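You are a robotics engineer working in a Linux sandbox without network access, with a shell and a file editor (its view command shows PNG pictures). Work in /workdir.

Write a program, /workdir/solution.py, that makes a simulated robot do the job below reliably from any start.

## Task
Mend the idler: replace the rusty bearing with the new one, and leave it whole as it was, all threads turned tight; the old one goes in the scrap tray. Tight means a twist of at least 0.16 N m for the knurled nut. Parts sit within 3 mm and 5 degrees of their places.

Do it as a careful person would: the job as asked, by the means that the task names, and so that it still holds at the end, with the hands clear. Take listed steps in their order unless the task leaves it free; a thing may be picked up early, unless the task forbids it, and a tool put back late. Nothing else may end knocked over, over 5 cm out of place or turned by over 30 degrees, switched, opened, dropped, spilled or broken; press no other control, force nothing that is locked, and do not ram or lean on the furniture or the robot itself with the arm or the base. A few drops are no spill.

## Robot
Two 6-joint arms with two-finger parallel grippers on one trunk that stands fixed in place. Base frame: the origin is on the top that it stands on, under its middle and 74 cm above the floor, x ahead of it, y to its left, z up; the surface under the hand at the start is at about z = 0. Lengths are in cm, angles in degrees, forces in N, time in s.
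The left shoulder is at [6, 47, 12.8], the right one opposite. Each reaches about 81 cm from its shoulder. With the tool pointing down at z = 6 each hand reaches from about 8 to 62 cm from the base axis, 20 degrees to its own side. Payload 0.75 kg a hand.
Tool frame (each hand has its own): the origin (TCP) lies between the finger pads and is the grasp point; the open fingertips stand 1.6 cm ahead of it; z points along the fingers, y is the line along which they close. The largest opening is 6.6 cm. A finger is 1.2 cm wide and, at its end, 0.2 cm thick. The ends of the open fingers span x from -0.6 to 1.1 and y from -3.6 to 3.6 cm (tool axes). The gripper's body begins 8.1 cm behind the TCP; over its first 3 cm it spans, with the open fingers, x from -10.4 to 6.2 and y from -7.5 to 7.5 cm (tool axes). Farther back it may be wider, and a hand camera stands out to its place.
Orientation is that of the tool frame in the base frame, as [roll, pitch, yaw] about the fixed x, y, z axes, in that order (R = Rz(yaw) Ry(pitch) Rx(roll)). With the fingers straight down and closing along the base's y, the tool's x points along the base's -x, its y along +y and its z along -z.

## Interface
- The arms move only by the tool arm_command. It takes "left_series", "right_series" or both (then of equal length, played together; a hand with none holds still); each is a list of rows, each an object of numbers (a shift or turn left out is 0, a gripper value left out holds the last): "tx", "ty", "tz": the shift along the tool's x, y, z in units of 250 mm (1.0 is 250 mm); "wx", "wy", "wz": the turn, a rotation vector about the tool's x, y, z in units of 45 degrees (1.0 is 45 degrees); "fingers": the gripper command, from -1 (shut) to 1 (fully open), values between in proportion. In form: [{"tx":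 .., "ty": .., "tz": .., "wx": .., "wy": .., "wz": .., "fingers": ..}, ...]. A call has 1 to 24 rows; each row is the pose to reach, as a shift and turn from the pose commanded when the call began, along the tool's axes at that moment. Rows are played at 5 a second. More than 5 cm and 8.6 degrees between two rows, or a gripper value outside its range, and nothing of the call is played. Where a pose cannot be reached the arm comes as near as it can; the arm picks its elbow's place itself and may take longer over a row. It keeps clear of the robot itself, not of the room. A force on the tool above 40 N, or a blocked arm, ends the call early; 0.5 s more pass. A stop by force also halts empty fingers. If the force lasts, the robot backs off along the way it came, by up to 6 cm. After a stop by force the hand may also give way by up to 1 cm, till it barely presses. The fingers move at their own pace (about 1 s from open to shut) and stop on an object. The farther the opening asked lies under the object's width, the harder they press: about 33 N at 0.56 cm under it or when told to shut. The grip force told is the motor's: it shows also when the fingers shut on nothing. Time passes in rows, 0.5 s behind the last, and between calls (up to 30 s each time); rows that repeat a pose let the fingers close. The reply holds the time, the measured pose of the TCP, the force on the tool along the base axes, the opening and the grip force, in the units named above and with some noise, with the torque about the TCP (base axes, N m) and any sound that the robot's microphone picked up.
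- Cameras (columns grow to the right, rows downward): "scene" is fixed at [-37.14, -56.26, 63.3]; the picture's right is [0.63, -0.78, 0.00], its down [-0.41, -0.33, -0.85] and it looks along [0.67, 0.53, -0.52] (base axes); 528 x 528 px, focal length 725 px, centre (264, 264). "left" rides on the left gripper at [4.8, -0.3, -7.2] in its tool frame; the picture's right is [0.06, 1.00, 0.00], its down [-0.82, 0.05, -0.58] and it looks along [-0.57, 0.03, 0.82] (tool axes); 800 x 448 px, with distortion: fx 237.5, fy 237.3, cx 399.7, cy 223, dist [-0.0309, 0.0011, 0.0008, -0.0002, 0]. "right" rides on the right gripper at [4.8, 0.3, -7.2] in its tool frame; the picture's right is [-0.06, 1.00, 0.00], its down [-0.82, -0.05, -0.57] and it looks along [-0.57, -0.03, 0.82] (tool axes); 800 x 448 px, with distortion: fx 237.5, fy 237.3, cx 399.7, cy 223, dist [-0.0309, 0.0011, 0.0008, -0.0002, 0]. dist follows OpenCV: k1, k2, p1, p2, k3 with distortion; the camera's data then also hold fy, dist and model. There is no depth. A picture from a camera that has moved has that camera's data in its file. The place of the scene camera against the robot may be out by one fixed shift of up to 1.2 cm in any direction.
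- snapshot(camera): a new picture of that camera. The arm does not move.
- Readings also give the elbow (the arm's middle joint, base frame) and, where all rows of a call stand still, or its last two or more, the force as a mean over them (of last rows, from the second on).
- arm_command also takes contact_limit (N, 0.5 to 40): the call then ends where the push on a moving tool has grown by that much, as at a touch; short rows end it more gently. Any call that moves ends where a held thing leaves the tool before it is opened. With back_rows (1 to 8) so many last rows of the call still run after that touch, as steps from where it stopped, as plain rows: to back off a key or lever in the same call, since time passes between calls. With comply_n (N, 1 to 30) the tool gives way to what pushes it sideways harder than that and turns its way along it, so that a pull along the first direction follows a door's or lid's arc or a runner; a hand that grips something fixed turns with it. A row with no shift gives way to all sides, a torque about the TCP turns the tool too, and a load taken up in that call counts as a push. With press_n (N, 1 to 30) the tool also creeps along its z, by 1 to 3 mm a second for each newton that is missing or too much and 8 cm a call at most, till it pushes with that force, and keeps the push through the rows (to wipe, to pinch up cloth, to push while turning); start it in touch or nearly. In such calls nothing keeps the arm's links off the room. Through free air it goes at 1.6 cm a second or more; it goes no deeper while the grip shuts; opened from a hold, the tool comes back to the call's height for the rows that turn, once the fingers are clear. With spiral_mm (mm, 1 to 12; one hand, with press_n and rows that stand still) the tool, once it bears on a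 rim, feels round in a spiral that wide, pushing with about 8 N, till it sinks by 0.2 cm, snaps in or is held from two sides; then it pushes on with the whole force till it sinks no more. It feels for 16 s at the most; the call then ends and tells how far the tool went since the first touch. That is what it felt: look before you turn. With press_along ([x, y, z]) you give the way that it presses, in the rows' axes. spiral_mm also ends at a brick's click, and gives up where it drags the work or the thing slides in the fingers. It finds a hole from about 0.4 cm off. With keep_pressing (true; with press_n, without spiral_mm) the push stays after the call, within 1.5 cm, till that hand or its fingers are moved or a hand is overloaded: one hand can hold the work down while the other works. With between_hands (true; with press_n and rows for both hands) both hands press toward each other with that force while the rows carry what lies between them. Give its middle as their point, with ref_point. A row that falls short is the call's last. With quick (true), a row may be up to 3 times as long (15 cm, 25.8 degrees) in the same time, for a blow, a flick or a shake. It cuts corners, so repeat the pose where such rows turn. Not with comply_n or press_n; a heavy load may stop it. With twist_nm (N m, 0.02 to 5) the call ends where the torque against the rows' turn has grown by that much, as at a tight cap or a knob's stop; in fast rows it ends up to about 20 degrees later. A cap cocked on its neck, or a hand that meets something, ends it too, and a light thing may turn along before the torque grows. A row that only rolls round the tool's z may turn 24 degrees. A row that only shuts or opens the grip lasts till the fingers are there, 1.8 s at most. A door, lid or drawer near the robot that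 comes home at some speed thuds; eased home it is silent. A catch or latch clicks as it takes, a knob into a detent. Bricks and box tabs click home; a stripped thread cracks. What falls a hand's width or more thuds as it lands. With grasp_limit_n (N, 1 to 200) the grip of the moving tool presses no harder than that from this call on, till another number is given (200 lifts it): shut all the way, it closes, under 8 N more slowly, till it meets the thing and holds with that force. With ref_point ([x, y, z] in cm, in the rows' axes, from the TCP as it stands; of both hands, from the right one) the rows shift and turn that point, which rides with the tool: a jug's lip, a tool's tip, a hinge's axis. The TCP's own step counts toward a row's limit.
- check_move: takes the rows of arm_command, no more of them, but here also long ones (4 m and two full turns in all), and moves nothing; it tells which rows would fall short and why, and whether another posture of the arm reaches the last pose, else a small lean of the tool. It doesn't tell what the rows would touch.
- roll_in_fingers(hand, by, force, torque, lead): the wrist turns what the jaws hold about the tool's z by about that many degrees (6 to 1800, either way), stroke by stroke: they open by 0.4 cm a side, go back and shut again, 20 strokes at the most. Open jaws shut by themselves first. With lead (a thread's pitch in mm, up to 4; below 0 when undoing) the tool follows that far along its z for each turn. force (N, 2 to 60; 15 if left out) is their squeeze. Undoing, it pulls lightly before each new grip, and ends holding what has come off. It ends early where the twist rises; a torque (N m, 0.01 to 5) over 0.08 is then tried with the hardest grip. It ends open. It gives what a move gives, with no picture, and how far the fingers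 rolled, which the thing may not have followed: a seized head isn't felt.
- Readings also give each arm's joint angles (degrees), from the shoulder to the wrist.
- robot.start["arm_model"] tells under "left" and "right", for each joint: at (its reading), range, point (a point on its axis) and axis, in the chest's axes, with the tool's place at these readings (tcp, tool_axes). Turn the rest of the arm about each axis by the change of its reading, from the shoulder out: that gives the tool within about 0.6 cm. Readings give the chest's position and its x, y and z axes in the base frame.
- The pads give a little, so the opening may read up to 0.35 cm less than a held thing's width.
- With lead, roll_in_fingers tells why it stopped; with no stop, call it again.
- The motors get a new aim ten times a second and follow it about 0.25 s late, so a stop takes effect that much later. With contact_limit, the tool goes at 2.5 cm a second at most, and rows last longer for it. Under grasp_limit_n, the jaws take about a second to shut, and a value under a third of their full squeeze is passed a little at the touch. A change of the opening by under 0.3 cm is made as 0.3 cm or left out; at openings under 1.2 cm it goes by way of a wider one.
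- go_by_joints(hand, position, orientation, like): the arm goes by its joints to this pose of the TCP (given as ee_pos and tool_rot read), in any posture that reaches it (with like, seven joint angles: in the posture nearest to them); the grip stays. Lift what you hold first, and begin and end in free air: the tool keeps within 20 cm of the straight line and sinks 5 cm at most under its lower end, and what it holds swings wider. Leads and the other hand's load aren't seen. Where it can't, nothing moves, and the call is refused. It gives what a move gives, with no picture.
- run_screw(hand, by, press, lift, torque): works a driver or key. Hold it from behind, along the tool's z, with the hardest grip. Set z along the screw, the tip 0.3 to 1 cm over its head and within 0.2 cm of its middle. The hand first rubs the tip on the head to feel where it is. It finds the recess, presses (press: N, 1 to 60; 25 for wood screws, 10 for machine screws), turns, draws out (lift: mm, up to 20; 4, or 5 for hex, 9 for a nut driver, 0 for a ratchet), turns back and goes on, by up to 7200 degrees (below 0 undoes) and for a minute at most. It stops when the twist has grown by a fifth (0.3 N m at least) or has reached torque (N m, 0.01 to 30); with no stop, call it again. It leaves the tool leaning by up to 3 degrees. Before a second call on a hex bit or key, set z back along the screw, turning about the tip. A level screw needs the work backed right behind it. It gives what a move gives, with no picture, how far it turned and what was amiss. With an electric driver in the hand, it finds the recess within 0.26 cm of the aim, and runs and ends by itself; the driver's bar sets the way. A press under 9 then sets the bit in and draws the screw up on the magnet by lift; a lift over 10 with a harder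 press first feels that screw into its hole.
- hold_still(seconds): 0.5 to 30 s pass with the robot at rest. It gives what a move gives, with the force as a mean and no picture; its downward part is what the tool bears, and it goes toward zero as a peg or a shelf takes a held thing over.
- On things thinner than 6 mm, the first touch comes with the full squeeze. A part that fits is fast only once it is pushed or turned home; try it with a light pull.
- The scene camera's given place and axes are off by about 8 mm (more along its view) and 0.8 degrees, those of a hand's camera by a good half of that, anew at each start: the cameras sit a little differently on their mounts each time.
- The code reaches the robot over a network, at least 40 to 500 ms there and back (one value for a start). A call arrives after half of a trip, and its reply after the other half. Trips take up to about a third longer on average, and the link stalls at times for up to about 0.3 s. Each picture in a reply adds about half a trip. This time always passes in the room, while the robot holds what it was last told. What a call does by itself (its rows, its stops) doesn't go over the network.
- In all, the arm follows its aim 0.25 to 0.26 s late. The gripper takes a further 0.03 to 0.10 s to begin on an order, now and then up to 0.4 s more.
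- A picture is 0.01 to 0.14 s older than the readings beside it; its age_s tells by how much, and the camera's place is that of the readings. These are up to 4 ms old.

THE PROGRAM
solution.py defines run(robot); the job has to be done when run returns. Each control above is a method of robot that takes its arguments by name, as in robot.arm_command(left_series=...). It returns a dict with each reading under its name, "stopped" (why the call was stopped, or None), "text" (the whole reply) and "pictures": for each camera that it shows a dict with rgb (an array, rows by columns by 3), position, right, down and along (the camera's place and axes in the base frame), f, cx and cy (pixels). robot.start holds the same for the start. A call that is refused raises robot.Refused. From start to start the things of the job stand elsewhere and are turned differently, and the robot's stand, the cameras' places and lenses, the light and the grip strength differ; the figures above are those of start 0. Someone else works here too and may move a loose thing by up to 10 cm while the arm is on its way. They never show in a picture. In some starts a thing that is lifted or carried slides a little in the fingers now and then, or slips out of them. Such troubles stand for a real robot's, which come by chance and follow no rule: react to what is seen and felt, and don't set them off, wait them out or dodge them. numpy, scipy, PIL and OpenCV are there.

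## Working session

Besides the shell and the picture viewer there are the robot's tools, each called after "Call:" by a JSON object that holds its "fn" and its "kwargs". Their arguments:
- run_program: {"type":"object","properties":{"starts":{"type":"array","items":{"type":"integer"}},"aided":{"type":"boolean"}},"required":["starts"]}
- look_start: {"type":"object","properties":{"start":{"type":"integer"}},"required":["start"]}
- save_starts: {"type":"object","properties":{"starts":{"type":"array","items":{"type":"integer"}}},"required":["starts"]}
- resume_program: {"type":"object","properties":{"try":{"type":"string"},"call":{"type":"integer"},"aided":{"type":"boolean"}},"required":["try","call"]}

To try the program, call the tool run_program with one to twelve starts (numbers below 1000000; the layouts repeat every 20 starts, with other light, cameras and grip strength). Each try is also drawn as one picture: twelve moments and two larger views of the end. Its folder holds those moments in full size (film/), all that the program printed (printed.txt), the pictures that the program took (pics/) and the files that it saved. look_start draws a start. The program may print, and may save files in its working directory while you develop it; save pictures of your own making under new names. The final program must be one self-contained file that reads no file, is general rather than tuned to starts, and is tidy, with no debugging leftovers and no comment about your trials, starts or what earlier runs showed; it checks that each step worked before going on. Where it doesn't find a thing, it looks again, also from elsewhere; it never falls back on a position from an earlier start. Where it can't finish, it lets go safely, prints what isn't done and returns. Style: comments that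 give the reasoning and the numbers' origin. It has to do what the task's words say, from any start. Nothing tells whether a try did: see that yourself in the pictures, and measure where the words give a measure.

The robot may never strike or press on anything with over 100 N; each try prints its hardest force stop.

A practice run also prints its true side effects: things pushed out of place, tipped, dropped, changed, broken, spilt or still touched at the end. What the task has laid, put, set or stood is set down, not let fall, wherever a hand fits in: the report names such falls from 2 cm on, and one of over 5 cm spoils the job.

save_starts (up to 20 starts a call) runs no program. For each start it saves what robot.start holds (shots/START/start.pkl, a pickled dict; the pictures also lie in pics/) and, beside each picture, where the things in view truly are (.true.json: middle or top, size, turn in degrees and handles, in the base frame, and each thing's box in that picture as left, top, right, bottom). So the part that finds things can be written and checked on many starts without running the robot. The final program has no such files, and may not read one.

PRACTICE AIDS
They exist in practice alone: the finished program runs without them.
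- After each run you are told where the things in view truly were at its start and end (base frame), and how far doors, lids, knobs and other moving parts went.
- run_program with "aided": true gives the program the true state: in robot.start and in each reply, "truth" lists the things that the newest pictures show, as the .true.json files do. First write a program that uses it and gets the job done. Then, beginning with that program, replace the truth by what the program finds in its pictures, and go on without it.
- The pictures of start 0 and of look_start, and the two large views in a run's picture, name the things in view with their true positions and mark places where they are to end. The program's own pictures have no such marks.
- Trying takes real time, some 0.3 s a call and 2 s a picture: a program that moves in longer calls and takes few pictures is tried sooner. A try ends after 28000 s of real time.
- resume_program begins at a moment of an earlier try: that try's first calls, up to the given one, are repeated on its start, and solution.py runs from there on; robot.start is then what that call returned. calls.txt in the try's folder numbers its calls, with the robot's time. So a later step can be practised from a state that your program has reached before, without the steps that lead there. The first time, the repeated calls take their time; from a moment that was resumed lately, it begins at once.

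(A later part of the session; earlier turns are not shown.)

```bash
cd /workdir && sed -n 420,740p src/d_job.py
```

```text
    @staticmethod
    def holding_at(arm, place, yaw):
        """The tool's pose that holds the part with its underside at `place`, as upright as the reach allows."""
        M = arm.leaned_in(pose(rz(yaw), place) @ inv(arm.held)) @ arm.held
        return pose(M[:3, :3], place) @ inv(arm.held)

    def roomiest(self, arm, part, yaws, tilts, tool_at, opening):
        """The yaw and tilt at which tool_at(yaw, tilt) has most room, and then the least roll.
        Where the hand has to lean to reach, the line that the jaws close along should stay level.
        The robot keeps a margin of its own from the post, so more room counts there."""
        boxes, hand, options = self.obstacles(part), self.hand(opening), []
        for yaw, tilt in product(yaws, tilts):
            with suppress(Trouble):
                M = arm.leaned_in(tool_at(yaw, tilt), 2)
                P, (bend, roll) = carry(M, hand), np.abs(arm.joints_for(M)[4:])
                room = self.clearance(P, boxes)
                worth = np.minimum(room, 2.5).mean() * 8 + min(room.min(), 1.5) + min(self.from_post(P).min(), 6) / 2
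                worth -= roll / 150 + 9 * (roll > 150 or bend < 15) + abs(tilt) / 50
                worth -= norm(gap(M, tool_at(yaw, tilt))[3:]) / 5 + 20 * abs(M[2, 1])
                if room.min() > -1.5:  # what the map may be out by
                    options.append((worth, yaw, tilt))
        if not options:
            raise Trouble(f'the {arm.side} hand has no room at the {part.name}')
        return max(options)[1:]

    def close_in(self, arm, part, M, yaws, tilts=(0,), aside=0.):
        """Brings the open jaws round a loose part at the best of these yaws and tilts. It may get moved,
        so it is looked at again at each stage of the way down. Gives its pose, or None if it has gone."""
        def tool_at(yaw, tilt):
            return self.grip_pose(part, M, yaw, tilt, aside)

        opening = part.width + 1.6
        goal = arm.leaned_in(tool_at(*self.roomiest(arm, part, yaws, tilts, tool_at, opening)), 2)
        offset = goal[:3, 3] - M[:3, 3]
        arm.release(opening)
        self.go(arm, raised(goal, 5))
        for height in (5, 2.4, 0, 0):
            if height < 5:
                stage = raised(goal, height)
                arm.move(stage, .6)
                arm.settle(stage, *((.15, .3) if height else (.07, .12)))
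                if norm(gap(arm.tool(), stage)[:3]) > 1:
                    raise Trouble(f'something keeps the {arm.side} hand from the {part.name}')
            M, share = self.refit(arm.snap(), arm.camera(), part, M, .8 if height else .3)
            goal = pose(goal[:3, :3], M[:3, 3] + offset)
            if share < .35:
                return None
            if height == 0 and norm(gap(arm.tool(), goal)[:3]) < .17:
                break
        return M

    def grasp(self, arm, part, yaws, tilts=(0,), aside=0.):
        """Grips a loose part, lifts it, and tells whether that worked."""
        M = self.close_in(arm, part, self.lying[part], yaws, tilts, aside)
        if M is not None and arm.grip(part, M, self.FULL_GRIP):
            arm.load = self.STACK_WEIGHT * (part is STACK)
            del self.lying[part]
            arm.rise(2, .5)
            self.measure_held(arm)
            return True
        arm.release(part.width + 1.6)
        arm.rise(4)
        return False

    def pick(self, arm, part, aside=0., tilt=0.):
        """One attempt to pick up a loose part, or to put right what a fall has done to it."""
        arm.release(5)
        M = self.search(arm, part, self.lying[part][:3, 3])
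        if not self.in_reach(arm, M):
            return
        cramped = self.clearance(raised(M, 12)[None, :3, 3], []) < 8  # by the post, a wall or the leaflet
        tilts = self.ANY_TILT if cramped else (tilt,)
        yaws = arm.heading(M[:3, 3]) + (np.zeros(1) if tilts[0] else self.ANY_YAW)
        if part is STACK and lean(M) > 4:
            return self.level_pulley(arm, M)
        if part is STACK:
            M = self.lying[part] = pose(None, M[:3, 3])
            for _ in range(3):
                offset = self.washer_offset(self.view(arm, M[:3, 3], 4, 20), arm.camera(), M)
                if offset is None:
                    return self.restack(arm, M)
                if norm(offset[:2]) < .15:  # from about 0.25 on it would hang on the stud's tip
                    break
                self.centre_washer(arm, M, offset)
        elif lean(M) > 60:
            in_the_open = self.clearance(at_height(M, 0)[None, :3, 3], self.obstacles(part)) > 7
            return self.turn_upright(arm, part) if in_the_open else self.carry_clear(arm, part)
        else:
            M = self.examine(arm, part, M)
            if M is None:
                return
            self.lying[part] = M
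            if M[2, 2] < 0:
                return self.turn_upright(arm, part, tilts if cramped else (0,))
            if lean(M) > 8:  # it leans on something: close along the line it rocks on
                yaws = azimuth(M[:2, 2]) + np.array([0, 180])
        self.grasp(arm, part, yaws, tilts, aside)

    def level_pulley(self, arm, pulley):
        """Stands a pulley that leans on something on the bare table."""
        if self.grasp(arm, STACK, azimuth(pulley[:2, 2]) + np.array([0, 180])):
            self.lay(arm, self.parking_place(STACK, arm))

    def centre_washer(self, arm, pulley, offset):
        """Shuts the jaws on a washer that has slid aside, with the hand on the pulley's axis."""
        top = STACK._replace(grip=WASHER.seat - STACK.seat - .2, width=WASHER.width + 2 * norm(offset[:2]))
        if self.close_in(arm, top, pulley, azimuth(offset) + np.array([-90, 90])) is not None:
            arm.jaws(WASHER.width - .2)
        arm.release(5)
        arm.rise(3)

    def restack(self, arm, pulley):
        """Lays a washer that has jumped off back on the pulley."""
        self.lying.setdefault(WASHER, pulley)
        self.take(arm, WASHER)
        self.lay(arm, raised(pulley, WASHER.seat - STACK.seat))
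        del self.lying[WASHER]

    def carry_clear(self, arm, part):
        """Takes a part that has rolled up to something by its faces, and stands it in the open."""
        M, edgewise = self.lying[part], rims_of(part)._replace(width=part.solid[0][2] - .17)
        M = self.close_in(arm, edgewise, M, azimuth(M[:2, 2]) + np.array([-90, 90]), self.ANY_TILT)
        if M is None or not arm.grip(edgewise, M, self.FULL_GRIP):
            arm.release(3)
            return arm.rise(4)
        arm.hold(part, inv(arm.tool()) @ M)
        del self.lying[part]
        arm.rise(2, .5)
        self.lay(arm, self.free_place(12, [arm]))

    def turn_upright(self, arm, part, tilts=(0,)):
        """Rights a part that stands on its edge. A nut on its head is first carried into the open
        and stood on its edge. To turn a part it is gripped with the hand leaning one way and set
        down with it leaning the other, as far as the table lets it."""
        stages = [(tilts, 0), ([-35], 47), ([35], -35)] if lean(self.lying[part]) < 60 else [([20], -35)]
        for taking, leaving in stages:
            M = self.lying[part]
            yaws = [azimuth(M[:2, 2])] if lean(M) > 60 else arm.heading(M[:3, 3]) + self.ANY_YAW
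            if not self.grasp(arm, part, yaws, taking):
                return
            self.lay(arm, self.free_place(12, [arm]), leaving)

    def take(self, arm, part, aside=0., tilt=0.):
        """Gets a loose part into this hand, by way of the other if it lies out of reach."""
        other = self.other(arm)
        for _ in range(8):
            if arm.part is part:
                return
            if arm.part or other.part:
                self.lay(arm if arm.part else other, self.free_place(5, self.arms))
            elif self.in_reach(arm, self.lying[part]):
                self.rest(other)
                self.pick(arm, part, aside, tilt)
            else:
                self.rest(arm)
                self.pick(other, part)
        raise Trouble(f'the {part.name} could not be picked up')

    def take_upright(self, part, aside, tilt=0.):
        """A part that sits askew in the jaws is laid flat and taken again."""
        for _ in range(4):
            self.take(self.main, part, aside, tilt)
            if self.measure_held(self.main) and abs(lean(self.main.held) - tilt) < 4:
                return
            self.set_aside(part)
        raise Trouble(f'the {part.name} does not sit straight in the jaws')

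    def lay(self, arm, M, tilt=0.):
        """Sets the held part down at M, lowering it until something bears it, and sees that it stays.
        One that is askew in the jaws is left to tip, from a hand that leans by `tilt`."""
        part, place = arm.part, M[:3, 3]
        rims = np.vstack([circle(radius, z, 12)[0] for radius, *ends in part.solid for z in ends])

        def attitude(yaw, tilt):
            if arm.held[2, 2] > -.99 and part is not STACK:
                return pose(pointing_down(yaw, tilt), place)
            return self.holding_at(arm, place, yaw)

        def touching():
            goal = arm.leaned_in(attitude(yaw, tilt), 2)
            return raised(goal, place[2] - min(goal[2, 3], carry(goal @ arm.held, rims)[:, 2].min()))

        yaws = arm.heading(place) + (self.SIDEWAYS if tilt else self.ANY_YAW)
        yaw, _ = self.roomiest(arm, part, yaws, [tilt], attitude, part.width + 1)
        self.go(arm, raised(touching(), 2.5))
        self.measure_held(arm)
        arm.move(raised(touching(), .8), .5)
        if not arm.lower(raised(touching(), -1.5)):
            raise Trouble(f'nothing bears the {part.name}')
        M = arm.tool() @ arm.held
        self.lying[part] = pose(rz(azimuth(M[:2, 2])) @ ry(90 - 90 * round(M[2, 2])), M[:3, 3])  # on a face or its edge
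        arm.let_go(part.width + 1)
        arm.rise(3.5, .7)
        M, share = self.refit(arm.snap(), arm.camera(), part, self.lying[part], .8)
        self.lying[part] = M if share > .35 else self.search(arm, part, place)

    def set_aside(self, part):
        self.take(self.main, part)
        self.lay(self.main, self.parking_place(part, self.main))

    # Work at the shaft

    def stack_tilt(self):
        """How far the hand has to lean to lift the pulley clear of a stud that is far away."""
        arm = self.main
        place = arm.on_shaft(STUD_TOP + STACK.grip + 1.5)[:3, 3]
        tilt = lean(arm.leaned_in(pose(pointing_down(arm.heading(place)), place), 1.2))
        return round(tilt / np.cos(np.radians(self.LEANING_YAW)))

    def shaft_yaw(self, part):
        """The pulley hides most of the plate. With it the hand turns until the camera
        is within 25 degrees of a long side's middle, from where two corners show."""
        bracket = self.main.bracket()
        heading = self.main.heading(bracket[:3, 3])
        side = wrap(2 * (azimuth(bracket[:2, 1]) - heading)) / 2
        limit = 0 if part is not STACK else self.LEANING_YAW if self.stack_tilt() else 90
        return heading + np.sign(side) * np.clip(abs(side) - 25, 0, limit)

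    def round_shaft(self, z, aside, yaw=None, tilt=0.):
        """The tool's pose with the fingertips at height z round the shaft."""
        yaw = azimuth(self.main.tool()[:2, 0]) if yaw is None else yaw
        return pose(pointing_down(yaw, tilt), self.main.on_shaft(z)[:3, 3] + rz(yaw) @ [aside, 0, 0])

    def held_at(self, z, yaw):
        """The tool's pose with the held part on the shaft's axis, its underside at height z."""
        return self.holding_at(self.main, self.main.on_shaft(z)[:3, 3], yaw)

    def approach(self, goal):
        """Goes to goal(), a pose over the shaft, and makes sure that the bracket is still under it."""
        arm = self.main
        for _ in range(4):
            self.go(arm, goal())
            picture = arm.snap()
            if self.sight(arm, .1, picture):
                if norm(gap(arm.tool(), goal())[:3]) < 1:
                    return picture
            elif arm.part is STACK:  # it would hide the bracket from a search
                self.set_aside(STACK)
                self.sight_widely(arm, self.find_bracket(arm))
                break
            else:
                self.sight_widely(arm, self.find_bracket(arm))
        raise Trouble('the bracket is not seen from over the shaft')

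    def grip_on_shaft(self, part, aside):
        """Brings the open jaws down the shaft to a part and shuts them on it."""
        arm, z, tilt = self.main, self.mounted[part] + part.grip, self.stack_tilt() * (part is STACK)
        over = max(self.OVER_NUT, self.mounted[part] + part.solid[-1][2] + 1.4)
        if arm.part:
            self.set_aside(arm.part)
        arm.release(part.width + 1.4)
        self.approach(lambda: self.round_shaft(over, aside, self.shaft_yaw(part), tilt))
        yaw = azimuth(arm.tool()[:2, 0])
        arm.settle(self.round_shaft(over, aside, yaw, tilt), .15, .4)
        if z < over - 4:
            arm.move(self.round_shaft(z + 2.5, aside, yaw, tilt))
            self.sight(arm)
        arm.move(self.round_shaft(z, aside, yaw, tilt), .4)
        self.sight(arm)
        arm.settle(self.round_shaft(z, aside, yaw, tilt), .08, .1)
        self.shut_on(part, self.FULL_GRIP)

    def shut_on(self, part, newtons):
        if not self.main.grip(part, self.main.on_shaft(self.mounted[part]), newtons):
            self.main.lost = part
            raise Trouble(f'the jaws missed the {part.name}')

    def slide(self, part, z, slack=.45):
        """Moves the held part along the shaft until it is at height z, halts within `slack` of that, or sticks.

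        The bearings drag with up to 25 N, more than the loose bracket weighs (18 N).
        Twisting them to and fro turns most of that drag sideways, and the pull is kept
        to 8 N so that the table still holds the bracket against the twist."""
        arm = self.main
        yaw, now = azimuth(arm.tool()[:2, 0]), arm.held_height()
        sense, weight = np.sign(z - now), self.STACK_WEIGHT * (part is STACK)
        angles = np.zeros(6) if part is STACK else np.r_[np.tile([1, 3, 1, -1, -3, -1], 3), 0, 0] * 11.5
        shares = np.minimum(np.arange(1, len(angles) + 1) / (len(angles) - 1), 1)
        force, limit, pace, stalls = 3 * (part is not STACK), 20 if sense < 0 and part is NEW else 8, .6, 0
        self.mounted[part] = now
        while sense * (z - now) > .12 and stalls < 3:
            path = [arm.joints_for(self.held_at(h, yaw)) for h in now + sense * min(pace, abs(z - now)) * shares]
            change = path[-1] - path[0]
            arm.way = np.clip(3 * change / np.abs(change).max(), -1, 1)  # a joint that hardly turns is led by less
            arm.load = weight + sense * force
            arm.send([q + arm.lag(q, arm.way) + [0, 0, 0, 0, 0, a] for q, a in zip(path, angles)], quick=True)
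            picture = arm.snap()
            if not self.sight(arm, .05, picture) and part is not STACK:
                self.sight_widely(arm, picture, .5)
            before, now = now, arm.held_height()
            progress, self.mounted[part] = sense * (now - before), now
            if progress < .12 and abs(z - now) < slack and force > 2:
                break
            stalls += progress < .12 and force == limit
            force = min(force + 2 * (progress < .4), limit)
            pace = np.clip(progress + (.7 if part is STACK else .2), .5, 1.6)
        arm.load = weight
        return now

    def draw_off(self, part):
        """Draws the uppermost part off the shaft, unless it is off already."""
        if part in self.mounted:
            self.grip_on_shaft(part, .12)
            if self.slide(part, STUD_TOP + (1.2 if part is STACK else .7)) < STUD_TOP + .2:
                raise Trouble(f'the {part.name} sticks on the shaft')
            del self.mounted[part]

    def hover(self, z, yaw, tolerance):
        """Holds the part at height z on the shaft's axis, as the camera sees the two."""
        arm = self.main
        arm.move(self.held_at(z, yaw), .3, free=False)
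        for _ in range(4):
            picture = arm.snap()
            self.sight(arm, .03, picture)
            self.measure_held(arm, picture)
            if norm(gap(arm.tool(), self.held_at(z, yaw))[:2]) < 1.2 * tolerance:
                return
            arm.settle(self.held_at(z, yaw), tolerance, .15)

    def bring_over(self, part, aside, roll=0):
```

```bash
cd /workdir && sed -n 740,1000p src/d_job.py
```

```text
    def bring_over(self, part, aside, roll=0):
        """Fetches a part and holds it above the stud. Gives the hand's yaw."""
        tilt = self.stack_tilt() * (part is STACK)
        self.take_upright(part, aside, tilt)
        picture = self.approach(lambda: self.held_at(STUD_TOP + 1.2, self.shaft_yaw(part) - roll))
        if not self.measure_held(self.main, picture) or abs(lean(self.main.held) - tilt) > 5:
            raise Trouble(f'the {part.name} has shifted in the jaws')
        return azimuth(self.main.tool()[:2, 0])

    def thread_on(self, part):
        """Threads a part over the stud and onto the shaft below that."""
        yaw = self.bring_over(part, .28)
        for _ in range(4):
            self.hover(STUD_TOP + .35, yaw, .08)  # the bore clears the stud by 0.2
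            self.hover(SHAFT_STEP + .35, yaw, .05)
            self.main.lower(self.held_at(SHAFT_STEP - .6, yaw))
            if self.slide(part, SHAFT_STEP - 1.5) < SHAFT_STEP - .8:
                return
            self.slide(part, STUD_TOP + .3)
            del self.mounted[part]
        self.set_aside(part)
        raise Trouble(f'the {part.name} does not go onto the shaft')

    def push_home(self, part):
        self.mounted[part] = max(self.slide(part, part.seat - .8, 1.), part.seat)
        self.main.let_go(part.width + 1.2)

    def seat(self, part):
        """Puts a part on the shaft, and checks by feel and by sight that it is down."""
        arm = self.main
        if part in self.mounted:
            self.grip_on_shaft(part, .28)
        else:
            self.thread_on(part)
        self.push_home(part)
        if part is NEW:  # it creeps up in the jaws, so the fingertips may have met the bracket first
            arm.settle(self.round_shaft(self.mounted[NEW] + .6, .28), .08, .1)
            self.shut_on(NEW, self.FULL_GRIP)
            self.push_home(NEW)
        arm.rise(max(3, self.OVER_NUT - arm.tool()[2, 3]))
        seen = self.height_on_shaft(part, .1)
        self.mounted[part] = max(self.mounted[part], seen or 0)
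        if seen is None or self.mounted[part] > part.seat + .45:  # the camera errs by up to 0.3
            raise Trouble(f'the {part.name} is not down on its seat')
        self.mounted[part] = part.seat

    # The nut

    def regrip_nut(self, roll, aside, newtons):
        """Winds the open jaws back to `roll`, reads the nut's height and takes it anew."""
        arm, z = self.main, self.mounted[NUT]
        arm.release(4.5)
        arm.settle(self.round_shaft(z + NUT.grip, TIP[0]), .15, .25)
        # The bracket may have slid along the only edge in view; a look from the side shows that.
        for angle, moved in (roll, .05), (roll - 90 * np.sign(roll), .4), (roll, .1):
            arm.roll(angle - arm.q[5])
            seen = self.height_on_shaft(NUT, moved)
            if seen is not None and angle == roll:
                z = self.mounted[NUT] = seen
                break
        arm.settle(self.round_shaft(z + NUT.grip, aside), .1, .15)
        self.shut_on(NUT, newtons)

    def spin_nut(self, by, **options):
        """One stroke, with the nut on the wrist's axis and under a light grip. Tells if it ran freely."""
        arm, sense = self.main, np.sign(by)
        self.regrip_nut(-sense * ROLL_LIMIT, TIP[0] - .05, 18)
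        arm.press(3 * sense)  # so the hand follows the thread in spite of the joints' friction
        near_seat = sense > 0 and self.mounted[NUT] < NUT.seat + .2
        turned = arm.roll(by, 14 if near_seat else 20, **options)
        self.mounted[NUT] -= self.PITCH * turned / 360
        return abs(by - turned) < 30 and abs(arm.twist) < .16

    def nut_is_free(self, turn=0):
        """Pulls with 7 N until the hand stops rising: a nut that holds gives by 0.2 at most.
        The thread's very end catches again at the least jolt, which a `turn` under the pull undoes."""
        arm = self.main
        arm.jaws(0, grasp_limit_n=self.FULL_GRIP)
        heights = [min(arm.held_height(), STUD_TOP)]
        while len(heights) < 7 or heights[-1] > heights[-3] + .08:
            arm.press(-2, -.2)  # the elbow's spring adds 25 N per cm
            if turn and len(heights) < 4:
                arm.roll(turn / 3, 4)
            heights.append(arm.held_height())
            if heights[-1] > heights[0] + .5:
                return True
        arm.press(.5)
        return False

    def unscrew(self):
        """Breaks the nut loose under the full grip, then spins it till it lifts off."""
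        arm = self.main
        self.grip_on_shaft(NUT, 0)
        arm.roll(-50, 3)
        if abs(arm.twist) > .2:
            raise Trouble('the nut does not break loose')
        for _ in range(14):
            self.spin_nut(30 - self.STROKE)
            if self.mounted[NUT] > STUD_TOP - .2 and self.nut_is_free(-30):
                del self.mounted[NUT]
                return arm.move(self.held_at(STUD_TOP + 1.4, azimuth(arm.tool()[:2, 0])), .4)
        raise Trouble('the nut does not come off')

    def start_nut(self):
        """Sets the nut on the stud and gives it one stroke. It is not let go until a pull shows that it holds."""
        arm = self.main
        yaw = self.bring_over(NUT, TIP[0] - .05, 6 - ROLL_LIMIT)
        for _ in range(5):
            self.hover(STUD_TOP + .4, yaw, .06)
            arm.press(4, arm.held_height() - STUD_TOP + .1)
            if arm.roll(self.STROKE, 15, twist_nm=.12) < self.STROKE - 40:  # cocked on the thread
                arm.roll(-self.STROKE, 15)
            if not self.nut_is_free():
                self.mounted[NUT] = STUD_TOP - .15
                return
            arm.rise(.3)
            arm.roll(-self.STROKE)
        raise Trouble('the thread does not take')

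    def tighten(self):
        """Turns under the full grip, in steps, and tells whether the twist got high enough.
        It is measured twice, by the motor and by the wrist's wind-up, and the lower value
        counts. At about 0.3 N m the pads slide on the knurl, which spares the thread."""
        arm, wind_up, highest = self.main, 0., 0.
        self.regrip_nut(-20, 0, self.FULL_GRIP)
        for _ in range(12):
            wind_up += 3 - arm.roll(3, 2)
            highest = max(highest, min(arm.twist - self.WRIST_FRICTION, wind_up * arm.SPRING[5]))
            if highest > self.TIGHT + .09:  # two standard deviations of either measure
                break
        return highest > self.TIGHT + .03

    # The steps

    def take_nut_off(self):
        if NUT in self.mounted:
            self.unscrew()
        self.set_aside(NUT)

    def take_pulley_off(self):
        self.draw_off(STACK)
        self.set_aside(STACK)

    def scrap_old_bearing(self):
        self.draw_off(OLD)
        arm = self.main if self.in_reach(self.main, self.tray) else self.helper

        def margins():
            return TRAY.half - np.abs((inv(self.tray) @ self.lying[OLD])[:2, 3])

        # One that has slipped into a corner of the tray leaves no room for the fingers, and stays.
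        if OLD not in self.lying or not all(1 < margin < 3 for margin in margins()):
            self.take(arm, OLD)
            self.lay(arm, raised(self.tray, TRAY_FLOOR))
        _, self.tray = self.seek_slab(arm, TRAY, self.tray)
        if min(margins()) < 1:
            raise Trouble('the rusty bearing is not in the tray')
        self.rest(self.helper)

    def put_pulley_back(self):
        arm = self.main
        self.seat(STACK)
        offset = self.washer_offset(arm.snap(), arm.camera(), arm.on_shaft(STACK.seat))
        if offset is None or norm(offset[:2]) > .3 or offset[2] > .45:
            self.take_pulley_off()
            raise Trouble('the washer is not in its place')

    def screw_nut_on(self):
        arm = self.main
        if NUT in self.mounted:
            self.grip_on_shaft(NUT, 0)
        else:
            self.start_nut()
        for _ in range(14):
            if not self.spin_nut(self.STROKE, twist_nm=.1) and self.mounted[NUT] < NUT.seat + .15 and self.tighten():
                break
        else:
            raise Trouble('the nut does not come tight')
        arm.let_go(4.5)
        arm.rise(2.5)
        z = self.height_on_shaft(NUT, .1)
        if z is None or abs(z - NUT.seat) > .2:
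            raise Trouble('the nut does not bear on the washer')

    def steps(self):
        return [('look round', self.survey),
                ('take the nut off', self.take_nut_off),
                ('take the pulley off', self.take_pulley_off),
                ('scrap the rusty bearing', self.scrap_old_bearing),
                ('fit the new bearing', lambda: self.seat(NEW)),
                ('put the pulley back', self.put_pulley_back),
                ('screw the nut tight', self.screw_nut_on),
                ('withdraw the hands', self.withdraw)]

    # Mishaps

    def back_off(self, arm):
        """Takes a hand up into free air, without any part that is still on the shaft."""
        arm.resync()
        here = arm.tool()[:3, 3]
        if arm.part is None or arm.part in self.mounted:
            arm.lost = arm.lost or arm.part
            arm.let_go(4.7)
        if arm.lost:
            self.lying.setdefault(arm.lost, pose(None, here * [1, 1, 0]))
        if here[2] < 22:
            at_shaft = norm((here - self.main.bracket()[:3, 3])[:2]) < 3
            arm.rise(max(3, at_shaft * (self.OVER_NUT - here[2])))

    def recover(self):
        """Frees the hands and finds out where a part has got to: on the shaft, or else on the table."""
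        for arm in self.arms:
            self.back_off(arm)
            part, z = arm.lost, None
            if part and arm is self.main:
                picture = self.view(arm, arm.bracket()[:3, 3], 6, 23)
                if not self.sight(arm, .2, picture):
                    self.sight_widely(arm, picture, 1.)
                z = self.height_on_shaft(part, .2)
            if z is not None:
                self.mounted[part] = z
                del self.lying[part]
            elif part:
                self.mounted.pop(part, None)
                self.search(arm, part, self.lying[part][:3, 3])
            arm.lost = None

    def persist(self, step):
        """Runs a step, and after a mishap again, five times in all."""
        for tries_left in range(4, -1, -1):
            try:
                if tries_left < 4:
                    self.recover()
                return step()
            except Trouble:
                if not tries_left:
                    raise

    def give_up(self, arm):
        """Sets down whatever the hand holds and takes it away."""
        for _ in range(3):
            with suppress(Trouble):
                self.back_off(arm)
                if arm.part:
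                    self.lay(arm, self.parking_place(arm.part, arm))
                return self.rest(arm)
        print(f'The {arm.side} hand is not clear.')


def run(robot):
    job = Job(robot)
    steps = job.steps()
    for k, (_, step) in enumerate(steps):
        try:
            job.persist(step)
        except Trouble as trouble:
            print(f'Stopped because {trouble}. Not done: {", ".join(name for name, _ in steps[k:])}.')
            for arm in job.arms:
                job.give_up(arm)
            return
    print('The idler has its new bearing, the nut is tight and the rusty bearing is in the scrap tray.')
```

```bash
cd /workdir && cat src/a_geo.py src/c_arm.py | cut -c1-130
```

```text
"""Mend the idler: nut off, pulley stack off, swap the bearing, stack on, nut tight.

The joints are soft and their readings are some degrees out, while the parts fit
the shaft to a fraction of a millimetre. So each arm calibrates itself on the
bracket's plate, seen by its hand camera, and measures every part it holds with
that same camera. Lengths are in cm, angles in degrees, poses are 4 x 4 matrices.
"""
from collections import namedtuple
from contextlib import suppress
from itertools import product

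import cv2
import numpy as np
from numpy.linalg import inv, norm
from scipy.ndimage import distance_transform_edt, gaussian_filter1d
from scipy.spatial.transform import Rotation


class Trouble(Exception):
    """A step did not work."""


# ------------------------------------------------------------------ geometry

def rx(angle):
    c, s = np.cos(np.radians(angle)), np.sin(np.radians(angle))
    return np.array([[1, 0, 0], [0, c, -s], [0, s, c]])


def ry(angle):
    c, s = np.cos(np.radians(angle)), np.sin(np.radians(angle))
    return np.array([[c, 0, s], [0, 1, 0], [-s, 0, c]])


def rz(angle):
    c, s = np.cos(np.radians(angle)), np.sin(np.radians(angle))
    return np.array([[c, -s, 0], [s, c, 0], [0, 0, 1]])


def pose(turn=None, place=(0, 0, 0)):
    M = np.eye(4)
    M[:3, 3] = place
    if turn is not None:
        M[:3, :3] = turn
    return M


def rotvec(M):
    return Rotation.from_matrix(M[:3, :3]).as_rotvec(degrees=True)


def twist(x):
    """The pose made of a shift x[:3] and a rotation vector x[3:]."""
    return pose(Rotation.from_rotvec(x[3:], degrees=True).as_matrix(), x[:3])


def gap(A, B):
    """Shift and rotation vector from A to B, in A's axes."""
    D = inv(A) @ B
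    return np.r_[D[:3, 3], rotvec(D)]


def carry(M, points):
    return np.asarray(points, float) @ M[:3, :3].T + M[:3, 3]


def raised(M, dz):
    return pose(None, [0, 0, dz]) @ M


def at_height(M, z):
    return raised(M, z - M[2, 3])


def azimuth(v):
    return np.degrees(np.arctan2(v[1], v[0]))


def wrap(angle):
    return (angle + 180) % 360 - 180


def lean(M):
    """Angle between the z axis of M and the vertical."""
    return np.degrees(np.arccos(min(1., abs(M[2, 2]))))


def pointing_down(yaw, tilt=0.):
    """Tool axes: the hand camera toward `yaw`, the fingers tilted away from it."""
    return rz(yaw) @ np.diag([1., -1, -1]) @ ry(-tilt)


# ---------------------------------------------------------------- kinematics
# Link lengths are those of robot.start["arm_model"]. The upper arm has a kink.

SHOULDER = {'left': np.array([6, 47, 12.8]), 'right': np.array([6, -47, 12.8])}
UPPER_ARM, KINK, FOREARM, HAND = 30.585, 11.227, 30.0, 19.98
ROLL_LIMIT = 166  # the wrist rolls to 170 either way


def links(side, q):
    frames = [pose(rz(q[0]), SHOULDER[side])]
    for step in (pose(ry(q[1])), pose(ry(q[2]), ry(KINK) @ [0, 0, UPPER_ARM]), pose(rz(q[3])),
                 pose(ry(q[4]), [0, 0, FOREARM]), pose(rz(q[5]), [0, 0, HAND])):
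        frames.append(frames[-1] @ step)
    return frames


def forward(side, q):
    return links(side, q)[-1]


def jacobian(side, q):
    """Shift and turn of the TCP in base axes for one degree of each joint."""
    frames = links(side, q)
    J = np.zeros((6, 6))
    for i, (F, k) in enumerate(zip(frames, (2, 1, 1, 2, 1, 2))):
        J[:, i] = np.r_[np.radians(np.cross(F[:3, k], frames[-1][:3, 3] - F[:3, 3])), F[:3, k]]
    return J


def backward(side, M):
    """Joint angles, elbow up, that put the TCP at M."""
    wrist = M[:3, 3] - HAND * M[:3, 2] - SHOULDER[side]
    d = norm(wrist)

    def corner(a, b, opposite):
        return np.degrees(np.arccos(np.clip((a * a + b * b - opposite ** 2) / (2 * a * b), -1, 1)))

    q0 = azimuth(wrist)
    q1 = azimuth([wrist[2], norm(wrist[:2])]) - corner(UPPER_ARM, d, FOREARM) - KINK
    q2 = 180 - corner(UPPER_ARM, FOREARM, d) + KINK
    W = (rz(q0) @ ry(q1 + q2)).T @ M[:3, :3]
    return np.array([q0, q1, q2, azimuth(W[:, 2]), np.degrees(np.arccos(W[2, 2])),
                     azimuth([-W[2, 0], W[2, 1]])])


def read_pose(reply, side):
    turn = Rotation.from_euler('xyz', reply[side + '_tool_rot'], degrees=True)
    return pose(turn.as_matrix(), reply[side + '_ee_pos'])


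# ------------------------------------------------------------------- one arm

class Arm:
    """One arm, steered by where its fingertips truly are.

    A Kalman filter on sightings of the bracket estimates `errors`: 0-5 the joints'
    zero offsets, 6-8 the camera's turn on its mount, 9 the hand's length, 10-15 the
    shift and turn that remain in the present posture, 16-18 the bracket's shift and
    yaw. The joints trail their commands by gravity and friction; `lag` leads them
    by as much, so it has to know the `way` that each joint last turned.
    """
    POSTURE = np.array([.1, .1, .1, .15, .15, .15])
    SPRING = np.radians([43, 265, 227, 10, 37, 10])  # N m for a degree between command and reading
    REACH = 59.7  # shoulder to wrist; nearer to 60.6, where the elbow is straight, fine moves go astray

    def __init__(self, robot, side):
        self.robot, self.side = robot, side
        self.home = pose(pointing_down(180), [35, .8 * SHOULDER[side][1], 28])  # over everything, out of the way
        self.part = self.held = None  # what the jaws hold, and its pose in the hand
        self.first_opening = self.first_held = None  # as they were when the jaws shut
        self.lost = None  # a part that has slipped out and is yet to be traced
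        self.anchor = self.sighted_at = None
        self.load = 0.
        self.lean_back = 17  # keeps the elbow over the arm's foot; a wall may stand right behind that
        self.way = np.array([0, 1, 1, 0, 0, 0.])
        self.take(robot.start)
        self.resync()
        self.mount = inv(read_pose(robot.start, side)) @ Picture(robot.start['pictures'][side]).told
        self.errors = np.zeros(19)
        self.errors[9] = .15
        self.doubt = np.diag(np.r_[1, .5, .5, 2.2, 2.2, 2.2, .35, .35, .1, .15, self.POSTURE, 0, 0, 0] ** 2)

    # Where things are

    def tool(self, errors=None):
        e = self.errors if errors is None else errors
        M = forward(self.side, self.q + e[:6]) @ pose(None, TIP + [0, 0, e[9]])
        return pose(twist(e[10:16])[:3, :3] @ M[:3, :3], M[:3, 3] + e[10:13])

    def lens(self, errors=None):
        e = self.errors if errors is None else errors
        return twist(np.r_[0, 0, 0, e[6:9]]) @ pose(None, -TIP) @ self.mount

    def camera(self, errors=None):
        return self.tool(errors) @ self.lens(errors)

    def held_height(self):
        return (self.tool() @ self.held)[2, 3]

    def bracket(self, errors=None):
        e = self.errors if errors is None else errors
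        return self.anchor @ pose(rz(e[18]), [e[16], e[17], 0])

    def expect_bracket(self, M):
        """Starts afresh from a rough pose of the bracket."""
        self.anchor = M
        self.errors[16:] = self.doubt[16:] = self.doubt[:, 16:] = 0
        self.doubt[16:, 16:] = np.diag([2., 2, 6]) ** 2

    def on_shaft(self, z):
        return pose(None, self.bracket()[:3, 3] + [0, 0, z])

    def joints_for(self, M):
        e = self.errors
        M = pose(twist(e[10:16])[:3, :3].T @ M[:3, :3], M[:3, 3] - e[10:13])
        return backward(self.side, M @ pose(None, -TIP - [0, 0, e[9]])) - e[:6]

    def heading(self, place):
        """The yaw at which the wrist is in the middle of its roll."""
        return azimuth(SHOULDER[self.side][:2] - place[:2])

    def distance(self, place):
        return norm(SHOULDER[self.side][:2] - place[..., :2], axis=-1)

    def behind_post(self, place):
        """The post stands 47 cm from the shoulder: an arm stretched that far has to stay ahead of it."""
        return (self.distance(place) > 36) & (place[..., 0] < 6)

    def reaches(self, M, spare=0.):
        _, shoulder, elbow = self.joints_for(M)[:3]
        stretch = (UPPER_ARM + FOREARM) * np.cos(np.radians(elbow - KINK) / 2)
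        return shoulder > -self.lean_back and elbow > KINK and stretch < self.REACH - spare

    def leaned_in(self, M, spare=0.):
        """M, turned about the fingertips as far as it takes to reach it."""
        axis = rz(self.heading(M[:3, 3])) @ [0, 1 if self.distance(M[:3, 3]) > 35 else -1, 0]
        for tilt in np.arange(0, 46, .25):
            leaned = pose(twist(np.r_[0, 0, 0, tilt * axis])[:3, :3] @ M[:3, :3], M[:3, 3])
            if self.reaches(leaned, spare):
                return leaned
        raise Trouble(f'the {self.side} arm cannot reach {np.round(M[:3, 3])}')

    # Seeing

    def snap(self):
        picture = Picture(self.robot.snapshot(camera=self.side)['pictures'][self.side])
        picture.blank_fingers(self.mount, self.opening)
        return picture

    def sight(self, picture, cylinders, moved=.03, start=None):
        """Updates `errors` from the bracket's plate, which may have slid by about
        `moved` since it was last seen. Tells whether the plate was found."""
        if self.sighted_at is not None:
            # What was learnt about one posture fades over some 25 cm of travel.
            keep = np.exp(-.03 - norm(gap(self.sighted_at, self.tool()) * [1, 1, 1, .2, .2, .2]) / 25)
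            fade = np.r_[np.ones(10), np.full(6, keep), np.ones(3)]
            self.errors, self.doubt = self.errors * fade, self.doubt * np.outer(fade, fade)
            self.doubt[10:16, 10:16] += np.diag(self.POSTURE ** 2) * (1 - keep ** 2)
        self.sighted_at = self.tool()
        doubt = self.doubt + np.diag(np.r_[np.zeros(16), moved, moved, 8 * moved] ** 2)

        def expected(errors):
            return inv(self.camera(errors)) @ self.bracket(errors)

        guess = expected(self.errors)
        J = np.array([gap(guess, expected(self.errors + e * 1e-3)) / 1e-3 for e in np.eye(19)]).T
        S = J @ doubt @ J.T
        start, spans = (guess, (6, 3, 2)) if start is None else (start, (10, 6, 3, 2))
        M, information, found = fit_plate(picture, start, guess, inv(S), spans, cylinders)
        if found:
            gain = doubt @ J.T @ inv(S)
            for _ in range(3):
                self.errors = self.errors + gain @ gap(expected(self.errors), M)
            self.doubt = doubt - gain @ (S - inv(inv(S) + information)) @ gain.T
        return found

    # Commands

    def take(self, reply):
        self.q = backward(self.side, read_pose(reply, self.side))
        self.opening, self.stopped = reply[self.side + '_opening'], reply.get('stopped')
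        self.twist = reply[self.side + '_wrist_torque'][2]

    def check_grip(self):
        """The jaws close in when a part slips out. After the pulley they may stop on its washer, 0.25 narrower."""
        if self.part and self.opening < self.first_opening - (.15 if self.part is STACK else .5):
            self.lost, self.part, self.load = self.part, None, 0.
            if self.lost is STACK and self.opening > WASHER.width - .3:
                self.hold(WASHER, self.held @ pose(None, [0, 0, WASHER.seat - STACK.seat]))
            raise Trouble(f'the {self.lost.name} slipped out of the {self.side} hand')

    def give(self, q):
        """Degrees by which the joints give way to 1 N pulling the hand down."""
        return np.degrees(jacobian(self.side, q)[2]) / 100 / self.SPRING

    def lag(self, q, way):
        """Command minus reading, measured in slow moves of each joint both ways."""
        back = np.array([-.16, -1.4 - 1.6 * np.sin(np.radians(q[1] + KINK)), -.85, -.17, -.25, -.22])
        forth = np.array([.16, -.12, .08, .17, .25, .22])
        return (back + forth) / 2 + way * (forth - back) / 2 + self.load * self.give(q)

    def resync(self):
        self.command = self.q + self.lag(self.q, self.way)

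    def call(self, rows, **options):
        try:
            self.take(self.robot.arm_command(**{self.side + '_series': rows}, **options))
        except self.robot.Refused as refusal:
            raise Trouble(f'a move was refused ({refusal})') from refusal
        if self.stopped:
            self.way[:3] = 0
            self.resync()
            if 'blocked' in self.stopped and self.q[1] < -9:
                self.lean_back = min(self.lean_back, -self.q[1] - 4)
        self.check_grip()

    def send(self, commands, quick=False):
        """Plays joint commands, with rows put between where a step would be refused."""
        path, last = [], self.command
        for q in commands:
            step = gap(forward(self.side, last), forward(self.side, q))
            count = int(max(norm(step[:3]) / 4.5, norm(step[3:]) / (24 if quick else 8))) + 1
            path += list(np.linspace(last, q, count + 1)[1:])
            last = q
        for first in range(0, len(path), 24):
            origin = forward(self.side, self.command)
            steps = [gap(origin, forward(self.side, q)) / [25, 25, 25, 45, 45, 45] for q in path[first:first + 24]]
            self.command = path[first:first + 24][-1]
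            self.call([dict(zip(('tx', 'ty', 'tz', 'wx', 'wy', 'wz'), step.tolist())) for step in steps], quick=quick)
            if self.stopped:
                return
        if np.abs(self.command - self.q).max() > 8:
            self.resync()

    def play(self, poses, free=True):
        """Takes the fingertips through these poses, leaning the hand where it must. In free
        air, a miss at the end means that the command is not where it was thought to be."""
        commands, last, command, travel = [], self.q, self.command, np.zeros(6)
        for M in poses:
            q = self.joints_for(self.leaned_in(M))
            q[5] = np.clip(last[5] + wrap(q[5] - last[5]), -ROLL_LIMIT, ROLL_LIMIT)
            moves = np.abs(q - last) > .02
            way = np.where(moves, np.sign(q - last), self.way)
            travel = np.where(way == self.way, travel, 0) + np.abs(q - last) * moves
            self.way, last = way, np.where(moves, q, last)
            command = np.where(moves, q + self.lag(q, way), command)
            command[2] = max(command[2], KINK + 6)
            commands.append(command)
        self.send(commands + [command])
        if free and not self.stopped:
            miss = self.q + self.lag(self.q, self.way) - self.command
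            self.command = np.clip(self.command + miss * (travel > .3) * np.where(np.abs(miss) > .5, .8, .3),
                                   self.q + self.lag(self.q, -1) - .5, self.q + self.lag(self.q, 1) + .5)

    def line(self, A, B, step):
        """Poses from A to B, easing in and out. The roll goes the way round that
        stays within the wrist's range."""
        rolls = [self.joints_for(M)[5] for M in (A, B)]
        A, B = A @ pose(rz(-rolls[0])), B @ pose(rz(-rolls[1]))
        d = gap(A, B)
        count = int(max(norm(d[:3]) / step, (norm(d[3:]) + abs(rolls[1] - rolls[0])) / 7)) + 1
        shares = np.arange(1, count + 1) / count
        if count > 2:
            shares = np.r_[.4 / count, shares[:-1], 1 - .45 / count, 1 - .15 / count, 1]
        return [A @ twist(d * k) @ pose(rz(rolls[0] + k * (rolls[1] - rolls[0]))) for k in shares]

    def move(self, goal, step=1., free=True):
        self.play(self.line(self.tool(), goal, step), free)

    def rise(self, dz, step=1.):
        self.move(raised(self.tool(), dz), step)

    def settle(self, goal, level=.05, upright=.12):
        """Nudges the fingertips to within `level` sideways and `upright` in height, unless something bars them."""
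        goal, stops = self.leaned_in(goal), 0
        for _ in range(9):
            miss = gap(self.tool(), goal)
            if stops > 1 or (norm(miss[:2]) < level and abs(miss[2]) < upright and norm(miss[3:5]) < 15 * level):
                return
            self.nudge(goal, upright)
            stops += bool(self.stopped)

    def nudge(self, goal, upright):
        """Each joint that is stirred adds scatter, more so if it has to turn back,
        so the set of joints with the least expected miss is chosen."""
        weight = np.array([1, 1, .06 / upright, .08, .08, .03])
        J, now = jacobian(self.side, self.q) * weight[:, None], self.tool()
        miss = np.r_[goal[:3, 3] - now[:3, 3], rotvec(goal @ inv(now))] * weight
        options = []
        for choice in range(1, 64):
            used, d = (choice >> np.arange(6) & 1) > 0, np.zeros(6)
            d[used] = np.linalg.solve(J[:, used].T @ J[:, used] + 3e-4 * np.eye(used.sum()), J[:, used].T @ miss)
            scatter = np.where(np.sign(d) == self.way, 1, 1.5) * [.06, .09, .1, .07, .12, .1] * used
            options.append((norm(J @ d - miss) ** 2 + norm(J * scatter) ** 2, choice, d))
        d = min(options)[2]
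        way = np.where(d != 0, np.sign(d), self.way)
        change = .85 * d + .9 * (self.lag(self.q, way) - self.lag(self.q, self.way))
        self.way = way
        # A degree beyond the friction is some 15 N, should the hand be against something.
        least, most = self.q + d + self.lag(self.q, -1) - 1, self.q + d + self.lag(self.q, 1) + 1
        self.send([np.clip(self.command + k * change, least, most) for k in (.7, 1, 1)])

    def lower(self, goal):
        """Goes down to the goal in steps. Tells whether something bore the hand first."""
        z = self.tool()[2, 3]
        while z > goal[2, 3] + .01:
            z = max(z - .15, goal[2, 3])
            self.play([at_height(goal, z)], free=False)
            if self.stopped or self.tool()[2, 3] > z + .22:
                return True
        return False

    def press(self, newtons, drop=0.):
        """Goes down by `drop` and bears on what is there, or below 0 pulls up. The elbow does it, as
        the forearm is about level at the nut. The shoulder is left to its friction, so it can't creep."""
        q = self.q.copy()
        q[[2, 4]] += np.linalg.pinv(jacobian(self.side, q)[:3, [2, 4]]) @ [0, 0, -drop]
        self.way = np.array([0, 0, np.sign(newtons), 0, -np.sign(drop), 0])
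        self.send([q + self.lag(q, self.way) - newtons * self.give(q)] * 2)

    def roll(self, by, step=20., **options):
        """Turns the last joint alone, clockwise from above, and tells how far it went."""
        before = self.q[5]
        by = np.clip(before + by, -ROLL_LIMIT, ROLL_LIMIT) - before
        count = min(int(abs(by) / step) + 1, 23)
        self.command = self.command + [0, 0, 0, 0, 0, by]
        self.way[5] = np.sign(by)
        self.call([dict(wz=float(by * min(k / count, 1) / 45)) for k in range(1, count + 2)], **options)
        return self.q[5] - before

    def jaws(self, width, **options):
        """At full stretch the joints' friction alone can read as 40 N, which halts the jaws."""
        for _ in range(4):
            self.call([dict(fingers=float(np.clip(width / 3.3 - 1, -1, 1)))] * 3, **options)
            if not self.stopped:
                return
        raise Trouble(f'the {self.side} jaws do not move')

    def grip(self, part, M, newtons):
        """Shuts on a part at M, and tells whether the jaws stopped at its width."""
        self.jaws(0, grasp_limit_n=newtons)
        if abs(self.opening - part.width) > .19:
            return False
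        # The jaws centre the part and square it along their y.
        D = inv(self.tool()) @ M
        self.hold(part, pose(np.diag([1., -1, -1]) @ ry(azimuth([-D[2, 2], D[0, 2]])), D[:3, 3] * [1, 0, 1]))
        return True

    def hold(self, part, held):
        self.part, self.held, self.first_held, self.first_opening = part, held, held, self.opening

    def release(self, width):
        self.part = None
        self.jaws(width)
        self.load = 0.

    def let_go(self, width):
        """Takes the push off the hand first, so that it doesn't jump as the jaws open."""
        self.load = 0.
        self.way[1:3] = 0
        self.send([self.q + self.lag(self.q, self.way)] * 2)
        self.release(width)
```

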